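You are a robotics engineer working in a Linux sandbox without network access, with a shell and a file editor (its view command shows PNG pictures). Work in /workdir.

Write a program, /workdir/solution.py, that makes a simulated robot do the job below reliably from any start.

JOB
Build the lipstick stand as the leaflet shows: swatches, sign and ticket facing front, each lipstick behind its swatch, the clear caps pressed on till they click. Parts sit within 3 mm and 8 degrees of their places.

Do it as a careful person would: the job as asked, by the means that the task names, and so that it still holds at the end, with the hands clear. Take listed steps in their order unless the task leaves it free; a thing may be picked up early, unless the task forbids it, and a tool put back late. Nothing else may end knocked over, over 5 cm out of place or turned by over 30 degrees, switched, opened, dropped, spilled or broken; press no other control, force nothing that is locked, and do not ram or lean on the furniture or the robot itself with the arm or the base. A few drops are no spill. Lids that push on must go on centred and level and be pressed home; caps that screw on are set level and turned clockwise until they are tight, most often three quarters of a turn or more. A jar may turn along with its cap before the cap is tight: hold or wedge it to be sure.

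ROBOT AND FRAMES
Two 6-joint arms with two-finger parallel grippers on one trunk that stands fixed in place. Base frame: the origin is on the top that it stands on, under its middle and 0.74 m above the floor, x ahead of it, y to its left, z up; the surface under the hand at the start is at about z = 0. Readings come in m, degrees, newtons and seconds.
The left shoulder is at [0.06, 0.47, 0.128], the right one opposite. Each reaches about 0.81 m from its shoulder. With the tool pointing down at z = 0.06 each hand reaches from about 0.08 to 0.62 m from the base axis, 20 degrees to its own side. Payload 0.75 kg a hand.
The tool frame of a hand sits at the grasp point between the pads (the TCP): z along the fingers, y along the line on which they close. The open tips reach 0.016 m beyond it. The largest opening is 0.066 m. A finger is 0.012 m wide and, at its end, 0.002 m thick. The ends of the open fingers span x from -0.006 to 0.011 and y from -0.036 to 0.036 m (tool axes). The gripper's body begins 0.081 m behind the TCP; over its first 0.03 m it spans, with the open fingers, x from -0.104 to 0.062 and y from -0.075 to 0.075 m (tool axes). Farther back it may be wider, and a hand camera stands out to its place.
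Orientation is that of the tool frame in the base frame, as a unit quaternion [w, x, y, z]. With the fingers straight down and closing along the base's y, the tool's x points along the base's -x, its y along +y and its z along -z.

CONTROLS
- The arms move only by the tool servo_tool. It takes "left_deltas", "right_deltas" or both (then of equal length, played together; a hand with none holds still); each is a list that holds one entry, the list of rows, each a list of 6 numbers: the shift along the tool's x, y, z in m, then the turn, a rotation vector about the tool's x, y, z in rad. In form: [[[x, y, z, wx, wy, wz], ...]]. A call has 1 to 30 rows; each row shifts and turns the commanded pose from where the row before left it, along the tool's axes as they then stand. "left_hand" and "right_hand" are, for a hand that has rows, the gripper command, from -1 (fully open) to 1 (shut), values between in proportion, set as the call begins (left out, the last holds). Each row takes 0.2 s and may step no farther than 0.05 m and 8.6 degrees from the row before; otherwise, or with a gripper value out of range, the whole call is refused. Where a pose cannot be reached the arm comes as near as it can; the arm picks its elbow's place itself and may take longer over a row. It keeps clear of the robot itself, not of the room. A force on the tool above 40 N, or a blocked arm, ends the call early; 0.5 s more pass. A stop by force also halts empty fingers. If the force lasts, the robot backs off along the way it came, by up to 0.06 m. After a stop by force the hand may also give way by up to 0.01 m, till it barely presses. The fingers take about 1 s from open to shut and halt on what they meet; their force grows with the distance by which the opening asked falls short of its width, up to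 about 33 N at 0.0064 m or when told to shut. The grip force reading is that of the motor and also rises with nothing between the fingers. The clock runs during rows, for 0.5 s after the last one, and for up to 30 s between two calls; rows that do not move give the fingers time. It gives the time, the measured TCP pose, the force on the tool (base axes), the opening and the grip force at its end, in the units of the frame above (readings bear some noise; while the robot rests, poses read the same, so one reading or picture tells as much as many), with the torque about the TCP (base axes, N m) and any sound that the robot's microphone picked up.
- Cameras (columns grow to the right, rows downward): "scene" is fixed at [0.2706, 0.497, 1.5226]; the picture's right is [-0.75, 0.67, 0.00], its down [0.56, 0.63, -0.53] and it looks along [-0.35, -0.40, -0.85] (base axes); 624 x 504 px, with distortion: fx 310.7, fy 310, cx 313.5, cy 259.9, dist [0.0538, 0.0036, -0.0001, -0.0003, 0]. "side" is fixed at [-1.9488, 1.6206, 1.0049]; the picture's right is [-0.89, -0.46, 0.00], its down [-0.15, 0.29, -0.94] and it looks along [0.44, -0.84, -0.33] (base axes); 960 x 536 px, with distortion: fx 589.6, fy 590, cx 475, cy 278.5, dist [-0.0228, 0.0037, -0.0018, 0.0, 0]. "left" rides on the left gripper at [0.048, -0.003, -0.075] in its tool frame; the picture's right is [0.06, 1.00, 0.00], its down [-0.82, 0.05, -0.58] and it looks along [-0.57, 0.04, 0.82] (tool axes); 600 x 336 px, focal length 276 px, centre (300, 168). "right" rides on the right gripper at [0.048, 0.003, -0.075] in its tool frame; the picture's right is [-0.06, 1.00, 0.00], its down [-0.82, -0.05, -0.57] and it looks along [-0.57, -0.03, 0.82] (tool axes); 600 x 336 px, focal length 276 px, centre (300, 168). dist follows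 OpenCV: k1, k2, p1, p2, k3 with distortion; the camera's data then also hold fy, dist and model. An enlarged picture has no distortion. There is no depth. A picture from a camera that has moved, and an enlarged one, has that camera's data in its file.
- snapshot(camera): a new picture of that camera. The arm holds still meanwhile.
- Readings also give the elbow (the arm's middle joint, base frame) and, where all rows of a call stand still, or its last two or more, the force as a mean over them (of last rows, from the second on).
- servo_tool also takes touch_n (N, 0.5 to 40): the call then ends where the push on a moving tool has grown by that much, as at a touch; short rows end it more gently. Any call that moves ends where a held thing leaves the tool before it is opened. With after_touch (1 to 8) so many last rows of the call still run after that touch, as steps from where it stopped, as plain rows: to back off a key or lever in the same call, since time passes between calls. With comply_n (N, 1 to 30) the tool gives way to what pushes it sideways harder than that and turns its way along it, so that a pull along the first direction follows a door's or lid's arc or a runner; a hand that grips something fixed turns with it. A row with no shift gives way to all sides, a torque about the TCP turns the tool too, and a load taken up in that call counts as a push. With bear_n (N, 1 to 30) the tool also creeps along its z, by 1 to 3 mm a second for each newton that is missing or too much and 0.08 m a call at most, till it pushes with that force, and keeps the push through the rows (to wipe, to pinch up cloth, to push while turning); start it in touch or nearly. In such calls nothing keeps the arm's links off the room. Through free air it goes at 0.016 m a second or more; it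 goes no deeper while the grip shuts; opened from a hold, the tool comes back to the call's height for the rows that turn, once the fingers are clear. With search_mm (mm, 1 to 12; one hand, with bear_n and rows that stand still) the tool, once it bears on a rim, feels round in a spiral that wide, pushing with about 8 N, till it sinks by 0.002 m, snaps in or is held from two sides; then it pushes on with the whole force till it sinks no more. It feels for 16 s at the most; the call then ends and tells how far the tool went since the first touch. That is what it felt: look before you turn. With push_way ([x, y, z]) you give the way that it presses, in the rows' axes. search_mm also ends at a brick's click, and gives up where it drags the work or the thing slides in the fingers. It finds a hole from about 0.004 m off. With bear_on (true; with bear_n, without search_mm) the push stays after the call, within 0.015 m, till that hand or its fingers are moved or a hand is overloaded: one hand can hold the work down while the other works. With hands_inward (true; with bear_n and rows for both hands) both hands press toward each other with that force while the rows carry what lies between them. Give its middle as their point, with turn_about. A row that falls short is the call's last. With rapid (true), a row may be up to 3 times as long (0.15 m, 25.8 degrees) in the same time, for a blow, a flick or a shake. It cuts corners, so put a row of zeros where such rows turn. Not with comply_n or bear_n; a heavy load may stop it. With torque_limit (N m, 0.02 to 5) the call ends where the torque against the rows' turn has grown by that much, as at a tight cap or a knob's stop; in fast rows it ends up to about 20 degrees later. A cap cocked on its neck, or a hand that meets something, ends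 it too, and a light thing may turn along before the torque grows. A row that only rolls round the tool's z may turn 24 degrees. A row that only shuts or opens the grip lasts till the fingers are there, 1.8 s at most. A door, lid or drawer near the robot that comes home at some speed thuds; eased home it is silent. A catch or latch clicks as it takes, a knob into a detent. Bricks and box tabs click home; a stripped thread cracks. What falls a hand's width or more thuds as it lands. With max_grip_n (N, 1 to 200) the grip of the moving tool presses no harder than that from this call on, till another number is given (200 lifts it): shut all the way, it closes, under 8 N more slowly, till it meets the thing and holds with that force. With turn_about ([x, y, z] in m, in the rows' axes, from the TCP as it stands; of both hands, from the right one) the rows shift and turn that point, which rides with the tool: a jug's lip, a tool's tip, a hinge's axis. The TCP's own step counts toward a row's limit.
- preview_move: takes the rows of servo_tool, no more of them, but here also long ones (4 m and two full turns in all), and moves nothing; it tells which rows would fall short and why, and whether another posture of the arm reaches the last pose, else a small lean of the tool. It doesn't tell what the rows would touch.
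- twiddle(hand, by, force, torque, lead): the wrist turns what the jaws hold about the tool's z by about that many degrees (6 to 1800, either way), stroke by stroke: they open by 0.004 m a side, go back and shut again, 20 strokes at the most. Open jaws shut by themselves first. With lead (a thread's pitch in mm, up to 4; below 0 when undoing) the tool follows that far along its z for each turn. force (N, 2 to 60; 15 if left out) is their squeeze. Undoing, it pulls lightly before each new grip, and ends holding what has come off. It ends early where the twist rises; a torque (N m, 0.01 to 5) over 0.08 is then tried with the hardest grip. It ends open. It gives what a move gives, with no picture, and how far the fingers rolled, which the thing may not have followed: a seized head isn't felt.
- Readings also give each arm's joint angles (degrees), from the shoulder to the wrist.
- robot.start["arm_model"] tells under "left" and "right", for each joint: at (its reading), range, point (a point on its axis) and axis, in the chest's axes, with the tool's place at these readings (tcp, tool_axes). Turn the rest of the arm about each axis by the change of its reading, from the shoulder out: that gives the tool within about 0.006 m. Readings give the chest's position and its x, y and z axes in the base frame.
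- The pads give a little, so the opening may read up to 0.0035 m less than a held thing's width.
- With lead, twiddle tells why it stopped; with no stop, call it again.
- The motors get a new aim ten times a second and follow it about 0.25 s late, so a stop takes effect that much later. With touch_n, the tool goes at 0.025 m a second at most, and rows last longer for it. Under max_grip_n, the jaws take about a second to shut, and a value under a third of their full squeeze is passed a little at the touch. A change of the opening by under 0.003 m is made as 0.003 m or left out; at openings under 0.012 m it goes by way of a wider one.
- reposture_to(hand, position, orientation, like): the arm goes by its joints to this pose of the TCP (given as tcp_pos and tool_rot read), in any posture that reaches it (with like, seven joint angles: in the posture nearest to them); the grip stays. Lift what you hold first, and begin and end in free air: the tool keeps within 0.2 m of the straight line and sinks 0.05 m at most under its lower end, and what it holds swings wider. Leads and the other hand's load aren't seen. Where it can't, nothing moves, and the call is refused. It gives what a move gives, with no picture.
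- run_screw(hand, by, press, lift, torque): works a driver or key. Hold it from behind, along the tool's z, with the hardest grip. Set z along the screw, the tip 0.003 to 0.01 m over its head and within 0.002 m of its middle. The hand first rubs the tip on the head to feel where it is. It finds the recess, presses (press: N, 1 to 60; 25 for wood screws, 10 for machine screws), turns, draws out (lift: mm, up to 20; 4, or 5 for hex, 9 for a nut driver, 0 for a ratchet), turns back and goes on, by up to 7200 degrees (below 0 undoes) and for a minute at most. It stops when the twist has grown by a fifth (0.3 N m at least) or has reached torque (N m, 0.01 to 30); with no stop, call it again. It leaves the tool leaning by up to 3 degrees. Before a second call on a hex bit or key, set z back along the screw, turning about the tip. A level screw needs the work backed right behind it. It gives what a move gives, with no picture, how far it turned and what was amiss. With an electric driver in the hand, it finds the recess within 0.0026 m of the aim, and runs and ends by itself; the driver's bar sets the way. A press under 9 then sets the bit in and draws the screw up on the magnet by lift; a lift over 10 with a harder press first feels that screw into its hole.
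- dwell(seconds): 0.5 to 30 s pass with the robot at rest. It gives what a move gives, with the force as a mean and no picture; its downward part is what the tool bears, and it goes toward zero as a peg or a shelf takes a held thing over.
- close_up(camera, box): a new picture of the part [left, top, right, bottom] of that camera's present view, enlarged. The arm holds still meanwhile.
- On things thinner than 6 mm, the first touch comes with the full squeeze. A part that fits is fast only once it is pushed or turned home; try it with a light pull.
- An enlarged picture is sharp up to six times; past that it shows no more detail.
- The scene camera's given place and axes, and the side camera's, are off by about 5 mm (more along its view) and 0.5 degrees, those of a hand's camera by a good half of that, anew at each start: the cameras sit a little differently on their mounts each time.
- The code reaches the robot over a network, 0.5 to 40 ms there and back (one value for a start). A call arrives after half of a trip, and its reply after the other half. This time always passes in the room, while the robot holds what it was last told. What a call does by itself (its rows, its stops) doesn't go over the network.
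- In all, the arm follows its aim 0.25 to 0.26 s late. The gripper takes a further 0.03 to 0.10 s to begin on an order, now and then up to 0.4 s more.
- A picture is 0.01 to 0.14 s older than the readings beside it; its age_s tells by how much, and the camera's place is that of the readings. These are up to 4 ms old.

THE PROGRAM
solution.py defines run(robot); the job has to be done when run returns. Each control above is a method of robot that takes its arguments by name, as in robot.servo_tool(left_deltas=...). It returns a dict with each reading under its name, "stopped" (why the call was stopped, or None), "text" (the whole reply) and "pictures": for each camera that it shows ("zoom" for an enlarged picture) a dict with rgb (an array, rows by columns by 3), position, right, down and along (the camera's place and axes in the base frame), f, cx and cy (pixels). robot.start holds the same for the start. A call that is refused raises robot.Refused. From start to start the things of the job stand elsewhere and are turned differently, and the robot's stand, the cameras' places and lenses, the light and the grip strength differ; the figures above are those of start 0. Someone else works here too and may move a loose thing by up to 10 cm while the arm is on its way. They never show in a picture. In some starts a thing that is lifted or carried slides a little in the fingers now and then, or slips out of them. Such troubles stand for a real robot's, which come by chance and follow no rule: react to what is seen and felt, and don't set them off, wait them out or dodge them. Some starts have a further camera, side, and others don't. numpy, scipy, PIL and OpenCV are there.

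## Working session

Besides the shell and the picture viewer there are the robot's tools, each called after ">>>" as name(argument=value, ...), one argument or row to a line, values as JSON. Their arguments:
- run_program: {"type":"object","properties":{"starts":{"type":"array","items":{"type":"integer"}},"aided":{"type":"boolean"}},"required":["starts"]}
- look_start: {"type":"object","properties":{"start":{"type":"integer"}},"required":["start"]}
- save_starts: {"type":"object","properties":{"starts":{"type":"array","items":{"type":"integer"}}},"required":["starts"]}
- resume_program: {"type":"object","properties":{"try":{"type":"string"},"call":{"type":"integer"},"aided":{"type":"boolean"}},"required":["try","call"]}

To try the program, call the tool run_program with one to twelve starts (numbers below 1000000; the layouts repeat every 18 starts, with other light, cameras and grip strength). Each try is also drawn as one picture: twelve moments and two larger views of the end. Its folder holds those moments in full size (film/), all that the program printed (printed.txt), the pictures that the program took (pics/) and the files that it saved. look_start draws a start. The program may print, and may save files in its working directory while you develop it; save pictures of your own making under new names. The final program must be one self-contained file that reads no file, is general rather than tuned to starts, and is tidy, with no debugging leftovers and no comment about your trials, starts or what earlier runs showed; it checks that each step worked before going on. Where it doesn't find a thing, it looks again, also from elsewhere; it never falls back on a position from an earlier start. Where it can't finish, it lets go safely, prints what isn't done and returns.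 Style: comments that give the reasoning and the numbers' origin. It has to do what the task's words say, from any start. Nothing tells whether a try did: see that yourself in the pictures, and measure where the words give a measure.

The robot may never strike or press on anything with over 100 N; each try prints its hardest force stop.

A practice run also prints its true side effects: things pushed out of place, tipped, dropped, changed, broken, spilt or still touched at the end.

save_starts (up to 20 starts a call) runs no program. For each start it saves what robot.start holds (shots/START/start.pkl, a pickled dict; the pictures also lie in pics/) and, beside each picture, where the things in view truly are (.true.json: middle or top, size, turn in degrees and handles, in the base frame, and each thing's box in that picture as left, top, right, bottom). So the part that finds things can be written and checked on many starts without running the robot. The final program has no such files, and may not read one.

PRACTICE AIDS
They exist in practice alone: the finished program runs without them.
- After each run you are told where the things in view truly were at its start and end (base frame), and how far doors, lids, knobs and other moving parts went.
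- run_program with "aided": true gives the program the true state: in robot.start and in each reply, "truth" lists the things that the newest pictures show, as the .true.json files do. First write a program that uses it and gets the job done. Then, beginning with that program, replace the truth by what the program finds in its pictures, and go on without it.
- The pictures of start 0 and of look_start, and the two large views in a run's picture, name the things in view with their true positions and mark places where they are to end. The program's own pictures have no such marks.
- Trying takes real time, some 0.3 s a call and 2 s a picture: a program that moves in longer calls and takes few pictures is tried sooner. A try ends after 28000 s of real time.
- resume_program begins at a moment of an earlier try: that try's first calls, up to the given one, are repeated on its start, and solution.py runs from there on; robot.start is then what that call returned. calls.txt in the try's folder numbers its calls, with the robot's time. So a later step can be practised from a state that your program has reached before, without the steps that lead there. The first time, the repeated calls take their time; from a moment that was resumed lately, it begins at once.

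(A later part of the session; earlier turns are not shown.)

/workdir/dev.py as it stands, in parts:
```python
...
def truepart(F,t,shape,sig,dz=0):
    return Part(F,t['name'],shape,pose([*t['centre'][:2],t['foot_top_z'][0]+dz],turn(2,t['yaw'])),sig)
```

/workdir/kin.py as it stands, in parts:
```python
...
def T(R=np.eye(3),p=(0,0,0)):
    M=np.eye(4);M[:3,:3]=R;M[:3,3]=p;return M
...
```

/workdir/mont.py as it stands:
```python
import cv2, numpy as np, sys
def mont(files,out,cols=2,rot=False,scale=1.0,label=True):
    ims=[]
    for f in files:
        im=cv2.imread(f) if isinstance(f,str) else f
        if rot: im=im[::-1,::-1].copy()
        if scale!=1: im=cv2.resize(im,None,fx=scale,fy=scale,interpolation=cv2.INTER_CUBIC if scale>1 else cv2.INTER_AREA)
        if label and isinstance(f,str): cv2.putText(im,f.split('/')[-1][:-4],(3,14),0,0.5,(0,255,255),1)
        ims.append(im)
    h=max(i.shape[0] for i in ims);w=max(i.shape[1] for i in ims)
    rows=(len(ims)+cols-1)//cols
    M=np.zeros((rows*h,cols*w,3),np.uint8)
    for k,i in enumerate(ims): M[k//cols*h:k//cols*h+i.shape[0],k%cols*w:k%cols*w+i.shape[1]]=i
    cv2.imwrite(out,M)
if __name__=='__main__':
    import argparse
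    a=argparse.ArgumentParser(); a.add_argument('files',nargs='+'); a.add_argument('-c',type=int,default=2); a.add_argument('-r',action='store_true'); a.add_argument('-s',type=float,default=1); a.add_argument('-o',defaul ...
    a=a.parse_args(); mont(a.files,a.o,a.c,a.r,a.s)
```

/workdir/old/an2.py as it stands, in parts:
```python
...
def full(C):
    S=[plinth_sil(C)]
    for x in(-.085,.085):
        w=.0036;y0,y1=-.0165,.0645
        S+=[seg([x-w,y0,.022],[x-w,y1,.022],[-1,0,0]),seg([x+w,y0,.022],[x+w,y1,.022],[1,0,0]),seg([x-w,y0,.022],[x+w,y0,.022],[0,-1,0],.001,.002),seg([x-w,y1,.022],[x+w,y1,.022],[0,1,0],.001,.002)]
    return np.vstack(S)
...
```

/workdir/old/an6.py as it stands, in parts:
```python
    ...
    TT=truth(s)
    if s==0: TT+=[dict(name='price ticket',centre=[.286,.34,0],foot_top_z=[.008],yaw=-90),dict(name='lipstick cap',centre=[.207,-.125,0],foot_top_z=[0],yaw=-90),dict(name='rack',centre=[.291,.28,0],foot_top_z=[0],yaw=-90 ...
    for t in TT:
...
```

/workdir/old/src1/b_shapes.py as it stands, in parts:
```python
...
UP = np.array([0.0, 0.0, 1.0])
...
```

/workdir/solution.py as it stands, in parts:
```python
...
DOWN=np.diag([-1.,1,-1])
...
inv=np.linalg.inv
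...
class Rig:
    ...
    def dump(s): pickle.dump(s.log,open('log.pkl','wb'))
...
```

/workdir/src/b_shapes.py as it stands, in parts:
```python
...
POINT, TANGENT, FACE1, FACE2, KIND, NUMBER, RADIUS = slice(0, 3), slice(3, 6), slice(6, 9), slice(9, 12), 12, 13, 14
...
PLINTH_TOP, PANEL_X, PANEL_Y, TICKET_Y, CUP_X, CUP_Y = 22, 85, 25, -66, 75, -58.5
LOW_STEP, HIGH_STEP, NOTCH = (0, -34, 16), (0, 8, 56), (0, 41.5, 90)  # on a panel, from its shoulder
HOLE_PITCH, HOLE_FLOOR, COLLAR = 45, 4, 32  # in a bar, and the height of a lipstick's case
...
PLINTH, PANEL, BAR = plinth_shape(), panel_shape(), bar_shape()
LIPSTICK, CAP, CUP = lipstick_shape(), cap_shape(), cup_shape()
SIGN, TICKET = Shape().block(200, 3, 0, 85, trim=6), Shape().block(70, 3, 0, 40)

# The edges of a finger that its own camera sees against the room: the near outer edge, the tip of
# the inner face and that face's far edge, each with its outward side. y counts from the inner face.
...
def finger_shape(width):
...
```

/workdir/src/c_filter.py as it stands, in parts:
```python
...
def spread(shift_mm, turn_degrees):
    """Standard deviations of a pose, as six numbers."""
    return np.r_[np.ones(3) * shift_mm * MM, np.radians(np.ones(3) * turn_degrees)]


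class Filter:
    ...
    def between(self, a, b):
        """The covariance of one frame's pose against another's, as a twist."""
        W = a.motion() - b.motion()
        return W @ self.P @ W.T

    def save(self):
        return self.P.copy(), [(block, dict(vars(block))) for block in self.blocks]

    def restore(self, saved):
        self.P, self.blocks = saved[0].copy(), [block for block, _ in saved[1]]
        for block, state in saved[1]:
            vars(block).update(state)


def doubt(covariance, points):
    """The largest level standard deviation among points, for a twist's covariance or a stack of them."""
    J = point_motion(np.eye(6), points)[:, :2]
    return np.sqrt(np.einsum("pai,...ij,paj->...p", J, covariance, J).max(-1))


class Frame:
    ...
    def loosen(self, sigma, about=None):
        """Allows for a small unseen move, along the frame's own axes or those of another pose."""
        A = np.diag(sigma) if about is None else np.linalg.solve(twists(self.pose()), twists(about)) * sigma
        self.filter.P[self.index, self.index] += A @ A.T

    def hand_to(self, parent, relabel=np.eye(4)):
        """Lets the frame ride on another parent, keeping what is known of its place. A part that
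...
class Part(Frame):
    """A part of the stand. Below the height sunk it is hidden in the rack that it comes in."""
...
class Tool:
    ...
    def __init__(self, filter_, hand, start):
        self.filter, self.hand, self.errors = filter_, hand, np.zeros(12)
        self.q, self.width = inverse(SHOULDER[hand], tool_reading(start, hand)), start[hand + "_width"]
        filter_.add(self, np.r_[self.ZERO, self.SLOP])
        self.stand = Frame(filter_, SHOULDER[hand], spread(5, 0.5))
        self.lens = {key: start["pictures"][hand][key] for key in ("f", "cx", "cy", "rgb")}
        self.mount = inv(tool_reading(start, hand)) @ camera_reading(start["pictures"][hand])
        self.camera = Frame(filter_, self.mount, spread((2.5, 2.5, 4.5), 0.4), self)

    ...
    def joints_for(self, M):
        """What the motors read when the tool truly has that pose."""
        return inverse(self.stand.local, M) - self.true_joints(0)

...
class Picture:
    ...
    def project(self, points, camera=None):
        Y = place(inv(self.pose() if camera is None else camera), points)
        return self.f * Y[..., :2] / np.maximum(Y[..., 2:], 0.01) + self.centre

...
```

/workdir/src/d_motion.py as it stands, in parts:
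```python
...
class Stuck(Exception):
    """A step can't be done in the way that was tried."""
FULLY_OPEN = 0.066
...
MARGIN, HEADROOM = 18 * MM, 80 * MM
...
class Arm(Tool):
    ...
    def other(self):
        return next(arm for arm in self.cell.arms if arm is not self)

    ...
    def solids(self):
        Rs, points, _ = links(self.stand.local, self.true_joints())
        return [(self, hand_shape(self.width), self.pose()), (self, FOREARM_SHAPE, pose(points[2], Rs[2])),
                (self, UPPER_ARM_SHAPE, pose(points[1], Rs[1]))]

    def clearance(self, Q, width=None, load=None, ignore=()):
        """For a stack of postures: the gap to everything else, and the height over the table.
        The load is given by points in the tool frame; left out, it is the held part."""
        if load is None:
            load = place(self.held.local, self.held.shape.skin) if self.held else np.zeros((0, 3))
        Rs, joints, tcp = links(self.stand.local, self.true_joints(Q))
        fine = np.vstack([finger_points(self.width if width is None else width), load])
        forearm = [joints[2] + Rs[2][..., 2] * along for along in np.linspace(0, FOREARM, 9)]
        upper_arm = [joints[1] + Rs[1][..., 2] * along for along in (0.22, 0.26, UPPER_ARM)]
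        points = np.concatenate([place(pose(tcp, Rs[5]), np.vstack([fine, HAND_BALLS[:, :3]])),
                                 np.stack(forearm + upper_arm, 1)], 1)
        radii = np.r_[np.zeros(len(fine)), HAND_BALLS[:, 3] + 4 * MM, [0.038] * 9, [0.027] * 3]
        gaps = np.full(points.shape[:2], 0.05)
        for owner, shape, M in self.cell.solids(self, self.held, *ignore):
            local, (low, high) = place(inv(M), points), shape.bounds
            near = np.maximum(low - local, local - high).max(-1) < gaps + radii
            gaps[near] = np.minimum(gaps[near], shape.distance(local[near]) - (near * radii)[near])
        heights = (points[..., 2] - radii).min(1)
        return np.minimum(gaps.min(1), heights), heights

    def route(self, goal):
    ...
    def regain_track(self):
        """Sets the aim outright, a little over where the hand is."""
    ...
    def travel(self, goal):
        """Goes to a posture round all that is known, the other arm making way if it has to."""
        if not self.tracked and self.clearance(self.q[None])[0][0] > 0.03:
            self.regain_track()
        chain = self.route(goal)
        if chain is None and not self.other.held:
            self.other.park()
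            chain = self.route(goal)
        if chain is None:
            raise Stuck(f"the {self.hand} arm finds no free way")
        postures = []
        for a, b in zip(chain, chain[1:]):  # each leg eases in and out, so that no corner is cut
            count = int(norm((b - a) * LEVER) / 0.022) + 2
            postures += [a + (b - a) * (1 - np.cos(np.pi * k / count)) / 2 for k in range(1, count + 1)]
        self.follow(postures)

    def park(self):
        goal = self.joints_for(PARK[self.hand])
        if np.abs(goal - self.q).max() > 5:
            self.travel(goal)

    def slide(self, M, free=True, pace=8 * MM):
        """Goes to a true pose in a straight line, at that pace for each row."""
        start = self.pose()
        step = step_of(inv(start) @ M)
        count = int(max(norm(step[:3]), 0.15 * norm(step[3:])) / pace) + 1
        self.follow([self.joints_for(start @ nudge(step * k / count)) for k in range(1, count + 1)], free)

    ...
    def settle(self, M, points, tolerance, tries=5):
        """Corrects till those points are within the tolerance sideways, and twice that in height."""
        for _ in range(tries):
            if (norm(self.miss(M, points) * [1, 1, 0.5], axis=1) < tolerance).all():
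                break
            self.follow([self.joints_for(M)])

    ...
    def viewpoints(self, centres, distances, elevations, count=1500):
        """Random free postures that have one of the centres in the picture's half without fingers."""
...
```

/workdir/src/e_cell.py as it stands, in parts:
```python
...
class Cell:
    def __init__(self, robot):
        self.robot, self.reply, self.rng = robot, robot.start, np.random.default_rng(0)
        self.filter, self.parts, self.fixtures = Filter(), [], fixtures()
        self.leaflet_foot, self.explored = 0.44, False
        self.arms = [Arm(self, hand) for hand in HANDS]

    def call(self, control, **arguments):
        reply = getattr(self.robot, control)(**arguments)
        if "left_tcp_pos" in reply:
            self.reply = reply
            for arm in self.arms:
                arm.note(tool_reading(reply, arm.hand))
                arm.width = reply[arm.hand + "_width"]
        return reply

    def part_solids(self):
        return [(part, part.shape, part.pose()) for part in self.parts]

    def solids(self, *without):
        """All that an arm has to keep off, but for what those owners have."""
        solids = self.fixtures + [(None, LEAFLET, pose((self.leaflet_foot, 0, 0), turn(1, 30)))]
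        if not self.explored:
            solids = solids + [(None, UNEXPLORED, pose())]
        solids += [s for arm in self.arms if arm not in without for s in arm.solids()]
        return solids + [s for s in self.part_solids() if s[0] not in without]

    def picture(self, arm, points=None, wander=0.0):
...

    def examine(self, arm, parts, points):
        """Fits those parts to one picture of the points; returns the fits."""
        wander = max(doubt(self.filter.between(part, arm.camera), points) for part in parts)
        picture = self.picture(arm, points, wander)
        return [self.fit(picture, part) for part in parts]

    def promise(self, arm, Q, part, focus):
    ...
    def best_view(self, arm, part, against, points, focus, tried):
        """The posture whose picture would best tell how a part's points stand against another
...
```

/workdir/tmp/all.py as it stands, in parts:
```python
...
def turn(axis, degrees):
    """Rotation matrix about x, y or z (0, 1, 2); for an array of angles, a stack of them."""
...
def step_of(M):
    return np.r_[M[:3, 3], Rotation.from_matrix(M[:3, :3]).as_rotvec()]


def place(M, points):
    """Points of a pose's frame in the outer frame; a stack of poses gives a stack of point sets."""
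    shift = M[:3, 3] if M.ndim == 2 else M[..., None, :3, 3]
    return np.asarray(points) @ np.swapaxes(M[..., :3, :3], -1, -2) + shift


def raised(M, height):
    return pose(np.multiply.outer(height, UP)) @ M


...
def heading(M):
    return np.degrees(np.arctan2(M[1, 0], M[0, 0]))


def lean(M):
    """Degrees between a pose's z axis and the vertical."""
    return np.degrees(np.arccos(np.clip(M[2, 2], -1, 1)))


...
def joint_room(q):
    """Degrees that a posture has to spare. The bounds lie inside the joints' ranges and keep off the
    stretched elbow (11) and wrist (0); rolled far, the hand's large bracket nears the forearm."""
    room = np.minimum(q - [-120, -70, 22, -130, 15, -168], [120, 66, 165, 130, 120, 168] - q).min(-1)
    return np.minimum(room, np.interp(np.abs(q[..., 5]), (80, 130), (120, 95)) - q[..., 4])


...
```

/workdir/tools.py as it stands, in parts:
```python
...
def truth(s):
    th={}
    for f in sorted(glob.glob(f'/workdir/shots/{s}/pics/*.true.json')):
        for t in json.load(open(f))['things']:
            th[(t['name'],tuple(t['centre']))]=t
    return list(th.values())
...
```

```bash
cd /workdir && python - <<'EOF'
p='/workdir/src/d_motion.py';s=open(p).read()
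s=s.replace('''        heights = (points[..., 2] - radii).min(1)
        return np.minimum(gaps.min(1), heights), heights
''','''        return gaps.min(1), (points[..., 2] - radii).min(1)
''')
s=s.replace("self.clearance(self.q[None])[0][0] > 0.03","min(self.clearance(self.q[None])) > 0.03")
s=s.replace('''    def slide(self, M''','''    def claim(self, tools):
        """Sends the other arm away if it is in the way of those poses."""
        Q = self.joints_for(np.array(tools))
        alone = self.clearance(Q, ignore=[self.other])[0]
        if (self.clearance(Q)[0] < np.minimum(alone, MARGIN)).any() or alone.min() < MARGIN and self.near_other(Q):
            self.other.park()

    def slide(self, M''')
s=s.replace('''        alone = self.clearance(Q, ignore=[self.other])[0]
        if (self.clearance(Q)[0] < np.minimum(alone, MARGIN)).any() or alone.min() < MARGIN and self.near_other(Q):
''','''        if self.clearance(Q, ignore=[None, *self.cell.parts])[0].min() < MARGIN:
''')
s=s.replace("for owner, shape, M in self.cell.solids(self, self.held, *ignore):","for _, shape, M in self.cell.solids(self, self.held or self, *ignore):")
open(p,'w').write(s)
p='/workdir/src/e_cell.py';s=open(p).read()
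s=s.replace('''        solids += [s for arm in self.arms if arm not in without for s in arm.solids()]
        return solids + [s for s in self.part_solids() if s[0] not in without]
''','''        solids += self.part_solids() + [s for arm in self.arms if arm not in without for s in arm.solids()]
        return [s for s in solids if s[0] not in without]
''')
s=s.replace('''    def examine(self, arm, parts, points):
        """Fits those parts to one picture of the points; returns the fits."""
        wander = max(doubt(self.filter.between(part, arm.camera), points) for part in parts)
        picture = self.picture(arm, points, wander)
        return [self.fit(picture, part) for part in parts]
''','''    def track(self, picture, part, sigma, about=None):
        """Fits a part that has most likely stayed, but may have moved by some times sigma. Since
        a part that slid along its edges still fits in part, the wider guesses are always tried."""
        before, results = self.filter.save(), []
        for scale, handicap in ((0, 0), (1, 0.07), (3, 0.14)):
            self.filter.restore(before)
            part.loosen(scale * sigma, about)
            fit = self.fit(picture, part, 0.5 + handicap)
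            results.append((fit.support - handicap if fit.passed else -scale, fit, self.filter.save()))
            if not fit.seen or fit.passed and fit.support > 0.9:
                break
        _, fit, after = max(results, key=lambda result: result[0])
        self.filter.restore(after if fit.passed else before)
        return fit

    def examine(self, arm, parts, points):
        """Fits those parts, in that order, to one picture of the points; returns the fits."""
        wander = max(doubt(self.filter.between(part, arm.camera), points) for part in parts)
        picture = self.picture(arm, points, wander + MM)
        return [self.track(picture, part, *self.freedom(part)) for part in parts]

    def freedom(self, part):
        """How a part can move unseen: about the fingertips that hold it, or over what it stands on."""
        if part.parent in self.arms:
            return spread((2, 0.5, 2), (1, 4, 1.5)), part.parent.pose() @ pose(PINCH)
        return spread((2, 2, 0), (0, 0, 1.5)) if part.parent is None else spread(1, 1.5), None
''')
open(p,'w').write(s)
p='/workdir/src/b_shapes.py';s=open(p).read()
s=s.replace('''# The edges of a finger that its own''','''PINCH = np.array([3, 0, 10]) * MM  # the fingers touch with their last 12 mm; this is the middle of that
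# The edges of a finger that its own''')
open(p,'w').write(s)
EOF
cat > src/g_job.py <<'EOF'
# ----------------------------------------------------------------------------------------------
# How each kind of part is held and seated
# ----------------------------------------------------------------------------------------------
class Grip:
    """A way to hold a part: the pinched point, the heading of the hand (0 closes along the part's
    y, with the camera toward -x) and a tilt about the closing line that lowers the camera's side."""

    def __init__(self, point, yaw, tilt, width, cost):
        self.tool = pose(np.array(point) * MM, turn(2, yaw) @ turn(1, -tilt) @ DOWN) @ pose(-PINCH)
        self.width, self.cost = width * MM, cost


def grips(points, yaws, tilts, width, best_tilt=0, cost=0.0):
    return [Grip(point, yaw, tilt, width, cost + abs(tilt - best_tilt) / 60 + 0.1 * k)
            for k, point in enumerate(points) for yaw in yaws for tilt in tilts]


class Kind:
    """In millimetres: tips are the points that enter the seat first, depth is how far they go in,
    play how far they may be off, and clear how high the part has to be to pass over its host."""

    def __init__(self, grips_, tips, depth, play, clear=None, round_=False, squeeze=200):
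        self.grips, self.tips, self.squeeze = grips_, np.array(tips, float) * MM, squeeze
        self.depth, self.play, self.clear = depth * MM, play * MM, (clear or depth) * MM
        self.spins = pose(R=turn(2, np.arange(0, 360, 15) if round_ else np.zeros(1)))


STEEP = range(-45, 46, 15)
KINDS = {
    PANEL: Kind(grips([(0, 42, 101)], (0, 180), STEEP, 26)
                + grips([(0, 49, 101)], (90, -90), STEEP, 6, cost=0.2), [(0, -40, -14), (0, 40, -14)], 14, 0.45),
    BAR: Kind(grips([(0, 0, 10)], (0, 180), range(-30, 31, 10), 38), [(-PANEL_X, 0, 0), (PANEL_X, 0, 0)], 14.5, 0.85),
    SIGN: Kind(grips([(0, 0, 75)], (0, 180), STEEP, 3), [(-PANEL_X, 0, 0), (PANEL_X, 0, 0)], 20, 0.7),
    LIPSTICK: Kind(grips([(0, 0, 24)], (0,), (10, 20, 30, 40, 50), 20, 30), [(0, 0, 0)], 16 - HOLE_FLOOR, 1.0,
                   round_=True),
    CAP: Kind(grips([(0, 0, 30)], (0,), (0, 10, 20, 30, 40), 21, 20), [(0, 0, 0)], 48 - COLLAR, 0.5, 68 - COLLAR,
              round_=True),
    TICKET: Kind(grips([(0, 0, 31)], (0, 180), STEEP, 3), [(-35, 0, 0), (35, 0, 0)], 10, 0.7),
    CUP: Kind(grips([(0, 0, 31)], (0,), (0, 10, 20, 30, 40), 35.6, 20), [(0, 0, 0)], 5, 1.0, round_=True),
}


class Seat:
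    """Where a part belongs: at a point of one host, or between the same points of two."""

    def __init__(self, hosts, point, depth):
        self.hosts, self.point, self.depth = hosts, np.array(point) * MM, depth

    def pose(self):
        mouths = [place(host.pose(), self.point + self.depth * UP) for host in self.hosts]
        across = mouths[1] - mouths[0] if len(mouths) == 2 else self.hosts[0].pose()[:3, 0]
        return pose(np.mean(mouths, 0) - self.depth * UP, turn(2, np.degrees(np.arctan2(across[1], across[0]))))

    def error(self, part):
        """Sideways offset, height and lean (degrees) of a part's tips against the seat."""
        M, tips = inv(self.pose()) @ part.pose(), KINDS[part.shape].tips
        off = place(M, tips) - tips
        return norm(off[:, :2], axis=1).max(), off[:, 2].max(), lean(M)


# ----------------------------------------------------------------------------------------------
# Taking a part and seating it
# ----------------------------------------------------------------------------------------------
LOOK_BACK = 60 * MM  # this far back along the fingers, the camera sees the whole part above their tips
OPEN_TO_TAKE, OPEN_TO_LEAVE = 18 * MM, 10 * MM


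def backed(M, distance):
    return M @ pose(-distance * UP)


class Builder(Cell):
    # -- choosing a grip -----------------------------------------------------------------------
    def ease(self, arm, tools, lift, width, ignore):
        """How easily each of a stack of poses is entered along the fingers and left upward."""
        ways = np.stack([tools, backed(tools, 25 * MM), backed(tools, LOOK_BACK), raised(tools, lift)], 1)
        Q = arm.joints_for(ways)
        room, score = joint_room(Q).min(1), np.full(len(tools), -np.inf)
        near = np.flatnonzero(room > 0)
        if len(near):
            gaps, heights = arm.clearance(Q[near, :3].reshape(-1, 6), width, np.zeros((0, 3)), [arm.other, *ignore])
            gap = np.where(heights > 0, gaps, 0).reshape(-1, 3).min(1)
            fine = 1.5 * np.tanh(room[near] / 15) + 1.5 * np.tanh(gap / (7 * MM)) - np.abs(Q[near, 0, 3]) / 200
            score[near] = np.where(gap > 1.5 * MM, fine, -np.inf)
        return score

    def choose(self, part, seat, arms):
        """The arm, the grip and the part's spin that are easiest both where it is and at its seat."""
        kind, best = KINDS[part.shape], (-np.inf, None)
        for arm, grip in itertools.product(arms, kind.grips):
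            put = self.ease(arm, seat.pose() @ kind.spins @ grip.tool, kind.clear + 15 * MM,
                            grip.width + OPEN_TO_LEAVE, [part]).max()
            if put > -np.inf:
                take = self.ease(arm, part.pose() @ kind.spins @ grip.tool, 35 * MM, grip.width + OPEN_TO_TAKE, [])
                if take.max() + put - grip.cost > best[0]:
                    best = (take.max() + put - grip.cost, (arm, grip, kind.spins[take.argmax()]))
        if best[1] is None:
            raise Stuck(f"no hand can take the {part.name} to its place")
        return best[1]

    # -- taking --------------------------------------------------------------------------------
    def confirm(self, arm, part):
        """Measures a part with that hand's camera; raises Stuck if it isn't where it was."""
        if not self.examine(arm, [part], place(part.pose(), part.shape.corners))[0].passed:
            raise Stuck(f"the {part.name} isn't where it was")

    def take(self, part, seat):
        arm, grip, spin = self.choose(part, seat, self.arms)
        kind, tips = KINDS[part.shape], PINCH + np.outer((-0.5, 0.5), (0, grip.width, 0))
        part.hand_to(part.parent, spin)

        def tool():
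            return part.pose() @ grip.tool

        arm.claim([tool(), backed(tool(), LOOK_BACK), raised(tool(), 35 * MM)])
        arm.grip(grip.width + OPEN_TO_TAKE)
        arm.travel(arm.joints_for(backed(tool(), LOOK_BACK)))
        self.confirm(arm, part)
        arm.slide(backed(tool(), 20 * MM))
        arm.settle(backed(tool(), 20 * MM), tips, 1.5 * MM)
        arm.slide(backed(tool(), 3 * MM))
        self.examine(arm, [part], place(part.pose(), part.shape.corners))
        arm.slide(tool())
        arm.settle(tool(), tips, 0.7 * MM)
        arm.grip(0, max_grip_n=kind.squeeze)
        if not -4.5 * MM < arm.width - grip.width < 2 * MM:
            raise Stuck(f"the fingers missed the {part.name}")
        part.hand_to(arm)
        part.loosen(spread((0.7, 1, 0.7), 1.2), arm.pose() @ pose(PINCH))
        arm.held, arm.grip_used, part.sunk = part, grip, -1.0
        arm.slide(raised(arm.pose(), 35 * MM), free=False)
        return arm

    # -- seating -------------------------------------------------------------------------------
    def align(self, arm, seat, tried):
        """Looks from the holding hand, then from the other, till part and seat are known against
        each other to a share of their play."""
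        part, kind = arm.held, KINDS[arm.held.shape]
        self.examine(arm, [*seat.hosts, part], place(part.pose(), part.shape.corners))
        for _ in range(4):
            tips = place(part.pose(), kind.tips)
            ends = np.split(tips, len(seat.hosts))
            doubts = [doubt(self.filter.between(part, host), end) for host, end in zip(seat.hosts, ends)]
            if max(doubts) < 0.3 * kind.play:
                break
            host, end = seat.hosts[np.argmax(doubts)], ends[np.argmax(doubts)]
            focus = np.vstack([end + 35 * MM * UP, end - 20 * MM * UP])
            focus = np.vstack([focus + step for step in 20 * MM * np.vstack([np.eye(3)[:2], -np.eye(3)[:2]])])
            view = self.best_view(arm.other, part, host, end, focus, tried)
            if view is None:
                break
            arm.other.travel(view)
            tried.append(arm.other.camera.pose()[:3, 3])
            self.examine(arm.other, [host, part], focus)

    def put(self, arm, seat):
        part, kind, grip = arm.held, KINDS[arm.held.shape], arm.grip_used
        scores = self.ease(arm, seat.pose() @ kind.spins @ inv(part.local), kind.clear + 15 * MM,
                           grip.width + OPEN_TO_LEAVE, [part])
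        spin = kind.spins[scores.argmax()]

        def tool(height):
            return raised(seat.pose(), height) @ spin @ inv(part.local)

        def lower(height, tolerance):
            arm.slide(tool(height))
            arm.settle(tool(height), place(part.local, kind.tips), tolerance)

        if arm.other.width < FULLY_OPEN - 3 * MM:
            arm.other.grip(FULLY_OPEN)
        front = pose(-12 * MM * seat.pose()[:3, 1] * (part.shape is BAR))
        arm.claim([tool(0), tool(kind.clear + 20 * MM)])
        arm.travel(arm.joints_for(front @ tool(kind.clear + 20 * MM)))
        tried = []
        arm.slide(front @ tool(kind.clear + 9 * MM))
        for _ in range(4):
            self.align(arm, seat, tried)
            arm.claim([tool(0), backed(tool(0), LOOK_BACK)])
            lower(kind.clear + 7 * MM, 0.8 * MM)
            lower(kind.depth + 2.5 * MM, 0.5 * kind.play)
            arm.slide(tool(kind.depth - 4 * MM), free=False, pace=2.5 * MM)
            if seat.error(part)[1] < kind.depth - 2 * MM:
                arm.slide(tool(-2 * MM), free=False, pace=2.5 * MM)
                break
            arm.slide(tool(kind.clear + 9 * MM), free=False)
            part.loosen(self.freedom(part)[0] / 3, self.freedom(part)[1])
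        else:
            raise Stuck(f"the {part.name} doesn't go into its place")
        part.hand_to(self.plinth)
        part.loosen(spread(0.7, 1))
        arm.held = None
        arm.grip(grip.width + OPEN_TO_LEAVE)
        arm.slide(backed(arm.pose(), LOOK_BACK))
        self.examine(arm, [*seat.hosts, part], place(part.pose(), part.shape.corners))

    def install(self, part, hosts, point):
        seat = Seat(hosts, point, KINDS[part.shape].depth)
        self.put(self.take(part, seat), seat)

    def named(self, word):
        return [part for part in self.parts if word in part.name]

    def steps(self):
        plinth = self.plinth
        panels = sorted(self.named("panel"), key=lambda part: part.name)
        yield panels[1], [plinth], (PANEL_X, PANEL_Y, PLINTH_TOP)
        yield panels[0], [plinth], (-PANEL_X, PANEL_Y, PLINTH_TOP)
        pale, dark = self.named("pale")[0], self.named("dark")[0]
        yield pale, panels, LOW_STEP
        yield dark, panels, HIGH_STEP
        yield self.named("sign")[0], panels, NOTCH
        for bar, names in ((dark, ("red", "purple", "brown")), (pale, ("beige", "pink", "orange"))):
            for k, name in enumerate(names):
                yield self.named(name)[0], [bar], ((k - 1) * HOLE_PITCH, 0, HOLE_FLOOR)
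        yield self.named("ticket")[0], [plinth], (0, TICKET_Y, PLINTH_TOP - 10)
        yield self.named("white")[0], [plinth], (-CUP_X, CUP_Y, PLINTH_TOP - 5)
        yield self.named("grey")[0], [plinth], (CUP_X, CUP_Y, PLINTH_TOP - 5)

EOF
cat > devwrap.py <<'EOF'
# ---------------- development wrapper ----------------
import pickle, time, os, traceback, sys
np.set_printoptions(suppress=True, linewidth=200, precision=2)
class D: n=0; log=[]; pics=0; t0=time.time(); cell=None; cur=None
def say(*a):
    s=' '.join(str(x) for x in a); D.log.append(f'[{D.n}] {s}')
def loud(*a):
    say(*a); print(f'[{D.n}]',*a)
def flush():
    if D.cur is not None:
        pic,fits,n=D.cur; D.cur=None
        im=(255*(pic.rgb/255)**.75).astype('u1')[:,:,::-1].copy()
        c,_=cv2.findContours(pic.fingers,cv2.RETR_LIST,cv2.CHAIN_APPROX_NONE);cv2.drawContours(im,c,-1,(255,128,0),1)
        for name,(u,ag,ol,ok,sup) in fits.items():
            for p,a,o in zip(u,ag,ol):
                if abs(p).max()<5000: cv2.circle(im,(int(p[0]),int(p[1])),1 if o else 0,((0,255,0) if ok else (0,255,255)) if a else (0,0,255),-1)
        im=im[::-1,::-1].copy()
        cv2.putText(im,f'{n} {pic.tool.hand} '+' '.join(f'{k[:12]}:{v[4]:.2f}' for k,v in fits.items()),(3,14),0,.45,(255,255,0),1)
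        cv2.imwrite(f'o{n:04d}.jpg',im,[1,88])
def wrap(cls,name):
    def deco(f):
        old=getattr(cls,name)
        setattr(cls,name,lambda self,*a,**k:f(old,self,*a,**k))
    return deco
@wrap(Cell,'call')
def _(old,self,control,**k):
    flush()
    r=old(self,control,**k); D.n+=1
    if r.get('stopped'): loud('STOP',r['stopped'])
    for l in r.get('text','').split('\n'):
        if any(w in l for w in('sound','heard','click','thud','microphone')): loud('SOUND',l)
    if 'truth' in r: D.truth=r['truth']
    return r
@wrap(Cell,'picture')
def _(old,self,arm,*a,**k):
    p=old(self,arm,*a,**k); D.cur=(p,{},D.n); D.pics+=1
    if SAVE_PICS:
        robot=self.robot; self.robot=None
        try: pickle.dump((self,arm,dict(rgb=p.rgb.astype('u1'),f=p.f,cx=p.centre[0],cy=p.centre[1])),open(f'p{D.n:04d}.pkl','wb'))
        except Exception as e: print('nopickle',e)
        self.robot=robot
    return p
def record(pic,fit,name):
    if D.cur is not None and D.cur[0] is pic and fit.seen:
        u=pic.project(place(fit.frame.pose(),fit.samples[:,POINT]))
        D.cur[1][name]=(u,getattr(fit,'agrees',np.zeros(len(u),bool)),fit.outline,fit.passed,fit.support)
@wrap(Cell,'fit')
def _(old,self,pic,frame,*a,**k):
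    f=old(self,pic,frame,*a,**k); record(pic,f,getattr(frame,'name','fingers'))
    if not getattr(D,'tracking',0) and f.seen: say('  fit',getattr(frame,'name','fingers'),f.passed,f'{f.support:.2f} n={f.outline.sum()} z={norm(f.z):.1f}')
    return f
def mmdeg(s): return s*([1000]*3+[57.3]*3)
@wrap(Cell,'track')
def _(old,self,pic,part,*a,**k):
    M=inv(pic.pose())@part.pose(); D.tracking=1
    f=old(self,pic,part,*a,**k); record(pic,f,part.name); D.tracking=0
    say('  track',pic.tool.hand,f'f={pic.f:.0f}',part.name,f.passed,f'{f.support:.2f} n={f.outline.sum()} z={norm(f.z):.1f}',mmdeg(step_of(inv(M)@inv(pic.pose())@part.pose())))
    return f
@wrap(Arm,'follow')
def _(old,self,postures,*a,**k):
    old(self,postures,*a,**k)
    e=mmdeg(step_of(inv(pose(self.pose(postures[-1])[:3,3]))@pose(self.pose()[:3,3])))[:3]
    say(sys._getframe(2).f_code.co_name,self.hand,len(postures),'dq',self.q-postures[-1],'mm',e,'F',self.cell.reply[self.hand+'_contact_force'],f'w={self.width*1000:.1f}')
@wrap(Arm,'grip')
def _(old,self,w,**k):
    old(self,w,**k); say('grip',self.hand,f'{w*1000:.1f} -> {self.width*1000:.1f}',self.cell.reply[self.hand+'_grip_force'])
@wrap(Seat,'error')
def _(old,self,part):
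    e=old(self,part); say('seat error',part.name,f'{e[0]*1000:.2f} {e[1]*1000:.2f} {e[2]:.1f}'); return e
@wrap(Builder,'choose')
def _(old,self,part,*a,**k):
    t=time.time(); r=old(self,part,*a,**k)
    say('choose',part.name,r[0].hand,'toolz',r[1].tool[:3,2],'toolx',r[1].tool[:3,0],f'w={r[1].width*1000:.0f} spin {heading(r[2]):.0f} t={time.time()-t:.1f}'); return r
def save_state(cell,tag):
    robot=cell.robot; cell.robot=None
    pickle.dump(cell,open(f'state_{D.n:04d}.pkl','wb')); cell.robot=robot
def finish():
    flush(); open('log.txt','w').write('\n'.join(D.log)+'\n'); print('calls',D.n,'pics',D.pics,f'{time.time()-D.t0:.0f}s')
SAVE_PICS=False
EOF
cat > build.py <<'EOF'
"""build.py final | build.py X.py [VAR=value ...]  -> solution.py"""
import sys,glob
src='\n'.join(open(f).read().rstrip('\n')+'\n\n' for f in sorted(glob.glob('/workdir/src/*.py'))).rstrip('\n')+'\n'
if sys.argv[1]!='final':
    src+='\n'+open('/workdir/devwrap.py').read()+'\n'+open(sys.argv[1]).read()+'\n'+'\n'.join(sys.argv[2:])+'\n'
compile(src,'solution.py','exec')
open('/workdir/solution.py','w').write(src)
EOF
cat > x0.py <<'EOF'
def run(robot):
    print(os.getcwd(), __name__, os.path.exists('/workdir/shots/0/start.pkl'), os.path.exists('/workdir/runs/009_start2'), '__name__ in modules', __name__ in sys.modules)
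    print([t['name'] for t in robot.start['truth']] if isinstance(robot.start['truth'],list) else robot.start['truth'].keys())
    c=Builder(robot); D.n=0
    try: save_state(c,'x'); print('pickled')
    except Exception as e: print(repr(e))
    print(os.cpu_count()); t=time.time(); a=np.random.rand(1500,1500); a@a; print(time.time()-t)
EOF
python build.py x0.py
```

```text
(no output)
```

>>> run_program(
  starts=[0],
  aided=true,
)

```text
start 0: the program ran to its end; ended at 0 s after 0 calls; force stops 0; side effects: none; picture: runs/010_start0/film.png
truly, at the start (base frame, m): lipstick stand plinth middle [0.27, 0.021, 0.011], turned -85.0 degrees; stepped side panel middle [0.291, 0.26, 0.066], turned -90.0 degrees; stepped side panel middle [0.291, 0.2, 0.066], turned -90.0 degrees; pale swatch bar middle [0.289, -0.251, 0.008], turned -79.0 degrees; dark swatch bar middle [0.406, -0.226, 0.008], turned -92.0 degrees; header sign middle [0.403, 0.28, 0.047], turned -90.0 degrees; white swab cup middle [0.087, 0.207, 0.021], turned -65.0 degrees; grey swab cup middle [0.174, 0.249, 0.021], turned -62.0 degrees; beige lipstick middle [0.222, -0.291, 0.034], turned -93.0 degrees; pink lipstick middle [0.127, -0.089, 0.034], turned -63.0 degrees; orange lipstick middle [0.239, -0.43, 0.034], turned -120.0 degrees; red lipstick middle [0.1, -0.174, 0.034], turned -66.0 degrees; purple lipstick middle [0.097, -0.287, 0.034], turned -126.0 degrees; brown lipstick middle [0.218, -0.234, 0.034], turned -88.0 degrees; lipstick stand leaflet middle [0.551, -0.194, 0.133], turned -92.0 degrees
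truly, at the end (base frame, m): lipstick stand plinth middle [0.27, 0.021, 0.011], turned -85.0 degrees; stepped side panel middle [0.291, 0.26, 0.066], turned -90.0 degrees; stepped side panel middle [0.291, 0.2, 0.066], turned -90.0 degrees; pale swatch bar middle [0.289, -0.251, 0.008], turned -79.0 degrees; dark swatch bar middle [0.406, -0.226, 0.008], turned -92.0 degrees; header sign middle [0.403, 0.28, 0.047], turned -90.0 degrees; white swab cup middle [0.087, 0.207, 0.021], turned -65.0 degrees; grey swab cup middle [0.174, 0.249, 0.021], turned -62.0 degrees; beige lipstick middle [0.222, -0.291, 0.034], turned -93.0 degrees; pink lipstick middle [0.127, -0.089, 0.034], turned -63.0 degrees; orange lipstick middle [0.239, -0.43, 0.034], turned -120.0 degrees; red lipstick middle [0.1, -0.174, 0.034], turned -66.0 degrees; purple lipstick middle [0.097, -0.287, 0.034], turned -126.0 degrees; brown lipstick middle [0.218, -0.234, 0.034], turned -88.0 degrees; lipstick stand leaflet middle [0.551, -0.194, 0.133], turned -92.0 degrees
/workdir/runs/010_start0 <run_path> True True __name__ in modules False
['lipstick stand plinth', 'stepped side panel', 'stepped side panel', 'pale swatch bar', 'dark swatch bar', 'header sign', 'white swab cup', 'grey swab cup', 'beige lipstick', 'pink lipstick', 'orange lipstick', 'red lipstick', 'purple lipstick', 'brown lipstick', 'lipstick stand leaflet']
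PicklingError("Can't pickle <class '<run_path>.Builder'>: import of module '<run_path>' failed")
2
0.18050408363342285
```

```bash
cd /workdir && python - <<'EOF'
p='devwrap.py';s=open(p).read()
s=s.replace('''def save_state(cell,tag):
    robot=cell.robot; cell.robot=None
    pickle.dump(cell,open(f'state_{D.n:04d}.pkl','wb')); cell.robot=robot
''','''NAMED={k:v for k,v in list(globals().items()) if isinstance(v,(Shape,type)) and getattr(v,'__module__',None)==__name__}
IDS={id(v):k for k,v in NAMED.items()}
class Pk(pickle.Pickler):
    def persistent_id(self,o): return 'robot' if o is getattr(D,'robot',0) else IDS.get(id(o))
class Un(pickle.Unpickler):
    def persistent_load(self,k): return getattr(D,'robot',None) if k=='robot' else NAMED[k]
def dump(o,f):
    with open(f,'wb') as h: Pk(h).dump(o)
def load(f): return Un(open(f,'rb')).load()
def save_state(cell,tag): dump((cell,tag,D.n),f'state_{D.n:04d}.pkl')
''')
s=s.replace('''    if SAVE_PICS:
        robot=self.robot; self.robot=None
        try: pickle.dump((self,arm,dict(rgb=p.rgb.astype('u1'),f=p.f,cx=p.centre[0],cy=p.centre[1])),open(f'p{D.n:04d}.pkl','wb'))
        except Exception as e: print('nopickle',e)
        self.robot=robot
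''','''    if SAVE_PICS:
        rgb=p.rgb; p.rgb=rgb.astype('u1'); dump((self,p),f'p{D.n:04d}.pkl'); p.rgb=rgb
''')
s=s.replace("SAVE_PICS=False","SAVE_PICS=False; RESUME=None; LAST=99; FIRST=0")
open(p,'w').write(s)
p='src/c_filter.py';s=open(p).read()
s=s.replace('''self.lens = {key: start["pictures"][hand][key] for key in ("f", "cx", "cy", "rgb")}''','''self.lens = start["pictures"][hand]''')
open(p,'w').write(s)
p='src/e_cell.py';s=open(p).read()
s=s.replace('''            self.reply = reply
''','''            self.reply = {key: value for key, value in reply.items() if key != "pictures"}
''').replace("self.robot, self.reply, self.rng = robot, robot.start, np.random.default_rng(0)","self.robot, self.rng = robot, np.random.default_rng(0)\n        self.reply = {key: value for key, value in robot.start.items() if key != \"pictures\"}")
open(p,'w').write(s)
EOF
cat > x1.py <<'EOF'
SH_=dict(plinth=PLINTH,panel=PANEL,bar=BAR,sign=SIGN,cup=CUP,lipstick=LIPSTICK,ticket=TICKET)
def layout(robot):
    import json,glob
    me=robot.start['truth']
    for s in range(18):
        th={}
        for f in sorted(glob.glob(f'/workdir/shots/{s}/pics/*.true.json')):
            for t in json.load(open(f))['things']: th[(t['name'],tuple(t['centre']))]=t
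        if sum((t['name'],tuple(t['centre'])) in th for t in me)>=len(me)*.7: return list(th.values())
def setup(robot):
    c=Builder(robot); T=layout(robot)
    pan=sorted([t for t in T if 'panel' in t['name']],key=lambda t:t['centre'][1])
    if not any('ticket' in t['name'] for t in T): T.append(dict(name='price ticket',centre=[pan[1]['centre'][0]-.005,pan[1]['centre'][1]+.08,0],foot_top_z=[.008],yaw=-90))
    for t in T:
        k=t['name'].split()[-1]
        if k not in SH_: continue
        rack=k in('panel','sign','ticket')
        p=Part(c.filter,t['name']+(str(pan.index(t)) if k=='panel' else ''),SH_[k],pose([*t['centre'][:2],t['foot_top_z'][0]+.014*(k=='panel')],turn(2,t['yaw'])),spread((1,1,.5),(2,1,1)) if rack else spread((1,1,.05),(.02,.02,1)),.018 if rack else -1)
        c.parts.append(p)
        if k=='plinth': c.plinth=p
    c.leaflet_foot=c.named('dark')[0].pose()[0,3]+.04; c.explored=True
    for arm in c.arms: arm.regain_track()
    for arm in c.arms: arm.park()
    for arm in c.arms:
        arm.grip(.024); c.fit(c.picture(arm),arm,.4); c.fit(c.picture(arm,place(arm.pose(),finger_shape(arm.width).edges[:,POINT])),arm,.4)
        arm.grip(FULLY_OPEN); c.fit(c.picture(arm),arm,.4)
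        tried=[]; P=c.plinth; pts=place(P.pose(),PLINTH.corners)
        for k in range(3):
            Q=arm.viewpoints(pts.mean(0),(.27,.36),(35,80)); Q=Q[arm.clearance(Q)[0]>.04]
            eyes=(arm.pose(Q)@arm.camera.local)[:,:3,3]
            i=np.argmax(np.min([norm((Q-q)/[1,1,1,2,1,3],axis=1) for q in tried],0)) if tried else 0
            arm.travel(Q[i]); tried.append(Q[i]); pic=c.picture(arm)
            for p in [P]+[p for p in c.parts if p is not P]: c.fit(pic,p)
        say(arm.hand,arm.errors[:6],mmdeg(step_of(inv(SHOULDER[arm.hand])@arm.stand.local)),mmdeg(step_of(inv(arm.mount)@arm.camera.local)),arm.lag.T)
        arm.park()
    return c
def run(robot):
    D.robot=robot
    try:
        if RESUME: c,k0,D.n=load(RESUME)
        else: c=setup(robot); k0=FIRST
        for k,step in enumerate(c.steps()):
            if k<k0 or k>LAST: continue
            save_state(c,k); loud('STEP',k,step[0].name)
            c.install(*step)
            seat=Seat(step[1],step[2],KINDS[step[0].shape].depth); loud('done',np.array(seat.error(step[0]))*[1000,1000,1])
        save_state(c,LAST+1)
    except Exception: print(traceback.format_exc()[-900:])
    finish()
EOF
python build.py x1.py LAST=1
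```

```text
(no output)
```

>>> run_program(
  starts=[0],
  aided=true,
)

```text
start 0: the program ran to its end; ended at 134 s after 53 calls; force stops 0; side effects: lip side0 is still touched; picture: runs/011_start0/film.png
truly, at the start (base frame, m): lipstick stand plinth middle [0.27, 0.021, 0.011], turned -85.0 degrees; stepped side panel middle [0.291, 0.26, 0.066], turned -90.0 degrees; stepped side panel middle [0.291, 0.2, 0.066], turned -90.0 degrees; pale swatch bar middle [0.289, -0.251, 0.008], turned -79.0 degrees; dark swatch bar middle [0.406, -0.226, 0.008], turned -92.0 degrees; header sign middle [0.403, 0.28, 0.047], turned -90.0 degrees; white swab cup middle [0.087, 0.207, 0.021], turned -65.0 degrees; grey swab cup middle [0.174, 0.249, 0.021], turned -62.0 degrees; beige lipstick middle [0.222, -0.291, 0.034], turned -93.0 degrees; pink lipstick middle [0.127, -0.089, 0.034], turned -63.0 degrees; orange lipstick middle [0.239, -0.43, 0.034], turned -120.0 degrees; red lipstick middle [0.1, -0.174, 0.034], turned -66.0 degrees; purple lipstick middle [0.097, -0.287, 0.034], turned -126.0 degrees; brown lipstick middle [0.218, -0.234, 0.034], turned -88.0 degrees; lipstick stand leaflet middle [0.551, -0.194, 0.133], turned -92.0 degrees
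truly, at the end (base frame, m): lipstick stand plinth middle [0.27, 0.021, 0.011], turned -85.0 degrees; stepped side panel middle [0.301, -0.061, 0.09], turned -85.0 degrees; stepped side panel middle [0.291, 0.2, 0.066], turned -90.0 degrees; pale swatch bar middle [0.289, -0.251, 0.008], turned -79.0 degrees; dark swatch bar middle [0.406, -0.226, 0.008], turned -92.0 degrees; header sign middle [0.403, 0.28, 0.047], turned -90.0 degrees; price ticket middle [0.286, 0.34, 0.028], turned -90.0 degrees; white swab cup middle [0.087, 0.207, 0.021], turned -65.0 degrees; grey swab cup middle [0.174, 0.249, 0.021], turned -62.0 degrees; beige lipstick middle [0.222, -0.291, 0.034], turned -93.0 degrees; pink lipstick middle [0.127, -0.089, 0.034], turned -63.0 degrees; orange lipstick middle [0.239, -0.43, 0.034], turned -120.0 degrees; red lipstick middle [0.1, -0.174, 0.034], turned -66.0 degrees; purple lipstick middle [0.097, -0.287, 0.034], turned -126.0 degrees; brown lipstick middle [0.218, -0.234, 0.034], turned -88.0 degrees; lipstick cap middle [0.207, -0.125, 0.022], turned -90.0 degrees
[34] STEP 0 stepped side panel1
Traceback (most recent call last):
  File "solution.py", line 1448, in run
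    c.install(*step)
    ~~~~~~~~~^^^^^^^
  File "solution.py", line 1299, in install
    self.put(self.take(part, seat), seat)
    ~~~~~~~~^^^^^^^^^^^^^^^^^^^^^^^^^^^^^
  File "solution.py", line 1278, in put
    self.align(arm, seat, tried)
    ~~~~~~~~~~^^^^^^^^^^^^^^^^^^
  File "solution.py", line 1253, in align
    arm.other.travel(view)
    ~~~~~~~~~~~~~~~~^^^^^^
  File "solution.py", line 913, in travel
    raise Stuck(f"the {self.hand} arm finds no free way")
<run_path>.Stuck: the right arm finds no free way

calls 53 pics 18 181s
```

```bash
cd /workdir && cut -c1-190 runs/011_start0/log.txt | grep -v "  fit .*\(lipstick \|lipstick$\)" | awk 'NR<400' | grep -v "fit.*\(cup\|ticket\|sign\|bar\|panel\| lipstick \)"; cat > mo.py <<'EOF'
import sys,glob
from mont import mont
d=sorted(glob.glob(f'/workdir/runs/{int(sys.argv[1].split("_")[0]):03d}_start'+(sys.argv[1].split('_')[1] if '_' in sys.argv[1] else '*')))[0]
fs=[]
for a in sys.argv[2:]:
    lo,hi=(a.split('-')+[a])[:2]
    fs+=[f for f in sorted(glob.glob(d+'/o*.jpg')) if int(lo)<=int(f[-8:-4])<=int(hi)]
import cv2
mont([cv2.imread(f) for f in fs],'/workdir/tmp/m.png',2 if len(fs)<=4 else 3,scale=1 if len(fs)<=4 else .85)
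EOF
python mo.py 11 8 12 14 26 37-60
```

```text
[4] travel left 48 dq [-0.07 -1.2   0.3  -0.14 -0.25  0.14] mm [-3.  -0.5  3.5] F [5.4, -0.3, 4.8] w=66.0
[5] travel right 16 dq [-0.06 -0.95  0.19  0.17 -0.05 -0.02] mm [-3.   0.1  3.5] F [6.5, 0.8, 4.7] w=66.0
[6] grip left 24.0 -> 23.6 0.0
[7]   fit fingers True 0.98 n=88 z=1.4
[8]   fit fingers True 0.99 n=88 z=0.6
[9] grip left 66.0 -> 65.7 0.0
[10]   fit fingers True 0.98 n=88 z=0.9
[11] travel left 26 dq [ 0.01  0.93 -0.16  0.17  0.11 -0.16] mm [ 1.2  -1.02 -4.76] F [0.4, 0.1, 4.4] w=65.7
[14] travel left 38 dq [ 0.15  0.6  -1.03 -0.03  0.55 -0.13] mm [ 1.25 -0.33 -0.41] F [1.1, -4.1, 3.2] w=65.7
[17] travel left 29 dq [ 0.05  0.78  0.1   0.24 -0.09 -0.04] mm [ 0.84  0.76 -7.63] F [7.7, -6.7, -0.3] w=65.7
[18] left [-0.08 -0.48 -0.32  0.09  1.   -5.6 ] [ 2.64 -0.33  0.52  0.26  0.43 -0.01] [-1.09 -0.59 -5.43  0.14 -0.05  0.08] [[-0.09 -1.6  -0.06 -0.14 -0.15 -0.01]
 [ 0.18  0.56  0.23  0.19  0.1   0.18]]
[20] travel left 34 dq [ 0.04 -1.31  0.27 -0.19 -0.36 -0.02] mm [-2.79 -0.3   4.01] F [6.7, -0.6, 3.9] w=65.7
[21] grip right 24.0 -> 24.5 0.0
[22]   fit fingers True 0.99 n=88 z=1.6
[23]   fit fingers True 0.99 n=88 z=0.3
[24] grip right 66.0 -> 65.7 0.0
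[25]   fit fingers True 0.94 n=88 z=1.1
[27] travel right 33 dq [ 0.18  0.9  -0.41 -0.18  0.4   0.11] mm [ 0.02  1.88 -5.17] F [-3.5, -10.2, -5.6] w=65.7
[29] travel right 30 dq [-0.24  0.14 -0.16  0.16  0.28 -0.38] mm [ 0.98 -0.28 -0.08] F [5.1, 5.8, 1.1] w=65.7
[31] travel right 25 dq [ 0.02 -0.1  -0.03  0.02 -0.36  0.31] mm [-0.34  1.19  1.28] F [0.4, -2.8, -0.9] w=65.7
[32] right [ 0.16  0.33 -0.78 -0.63 -0.07  7.28] [-3.14 -0.19 -0.5  -0.04  0.04  0.02] [ 0.18 -1.74  6.85 -0.2  -0.29  0.1 ] [[ 0.1  -0.71 -0.31 -0.21 -0.16  0.09]
 [ 0.12  0.52  0.44  0.2   0.24  0.13]]
[34] travel right 37 dq [ 0.28 -0.52 -0.16 -0.31  0.13  0.22] mm [-1.57  0.16  3.31] F [-0.7, 0.4, -4.3] w=65.7
[34] STEP 0 stepped side panel1
[34] choose stepped side panel1 left toolz [ 0.5   0.   -0.87] toolx [-0.87  0.   -0.5 ] w=26 spin 0 t=0.2
[35] grip left 44.0 -> 43.7 0.0
[36] travel left 15 dq [-0.05  0.36 -0.09  0.24  0.35  0.07] mm [-0.58  0.36 -1.86] F [0.6, 0.2, 3.3] w=43.7
[37]   track left f=603 stepped side panel1 True 0.86 n=151 z=2.3 [-0.82  0.4   1.   -0.22  0.17  0.28]
[38] slide left 5 dq [-0.07 -0.01  0.03  0.07  0.12  0.03] mm [-0.77 -0.07 -0.19] F [0.4, 0.2, 3.3] w=43.7
[39] slide left 3 dq [ 0.05  0.14 -0.27  0.01  0.31  0.11] mm [ 0.45 -0.18  0.58] F [1.5, 0.4, 3.1] w=43.7
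[40]   track left f=441 stepped side panel1 True 0.89 n=154 z=2.3 [-0.46 -0.02  0.87 -0.11 -0.03  0.07]
[41] slide left 1 dq [-0.16 -0.12  0.12  0.16 -0.37 -0.1 ] mm [ 0.16 -0.23 -0.08] F [0.9, 0.6, 4.4] w=43.7
[42] grip left 0.0 -> 25.1 33.2
[43] slide left 5 dq [-0.08  0.02  0.63  0.28 -0.31 -0.23] mm [-1.84  1.35 -4.01] F [0.6, -0.7, -5.2] w=24.8
[45] travel left 38 dq [ 0.    0.18  0.35 -0.08 -0.17  0.08] mm [-0.4   0.32 -3.87] F [0.6, -0.7, 2.5] w=24.8
[46] slide left 1 dq [-0.02  0.22 -0.45  0.1   0.38 -0.35] mm [ 0.15 -0.44  0.15] F [1.6, -1.1, 2.4] w=24.8
[47]   track left f=276 lipstick stand plinth False 0.00 n=0 z=0.0 [ 0.  0.  0. -0. -0.  0.]
[47]   track left f=276 stepped side panel1 True 0.89 n=128 z=0.7 [ 0.02 -0.96  0.39 -0.35  0.27  0.14]
[48] travel right 30 dq [-0.1   0.39  0.25  0.12  0.15 -0.41] mm [-0.79 -1.66 -4.49] F [0.5, -0.1, 2.6] w=65.7
[49]   track right f=526 lipstick stand plinth True 0.85 n=215 z=0.8 [ 0.04  0.42  0.43  0.01  0.07 -0.03]
[49]   track right f=526 stepped side panel1 True 0.99 n=180 z=1.9 [ 0.05 -0.45 -0.28  0.31 -0.46 -0.04]
[50] travel right 30 dq [-0.1   0.06  0.57 -0.21 -0.86  0.06] mm [ 0.03 -0.26 -3.12] F [-0.8, -0.5, 2.8] w=65.7
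[51]   track right f=460 lipstick stand plinth True 0.98 n=139 z=0.9 [-0.52 -0.53  0.19  0.02  0.06  0.06]
[51]   track right f=460 stepped side panel1 True 0.98 n=148 z=1.0 [-0.14 -0.01  0.01 -0.04 -0.14  0.12]
[52] travel right 10 dq [-0.07  0.01 -0.19  0.21  0.13 -0.07] mm [0.51 0.24 0.65] F [0.4, 7.5, -2.0] w=65.7
[53]   track right f=529 lipstick stand plinth True 0.80 n=149 z=1.0 [ 0.44  0.16 -0.38  0.04 -0.03 -0.  ]
[53]   track right f=529 stepped side panel1 True 0.96 n=151 z=2.9 [-0.33 -0.08  0.39  0.05 -0.01  0.08]
```

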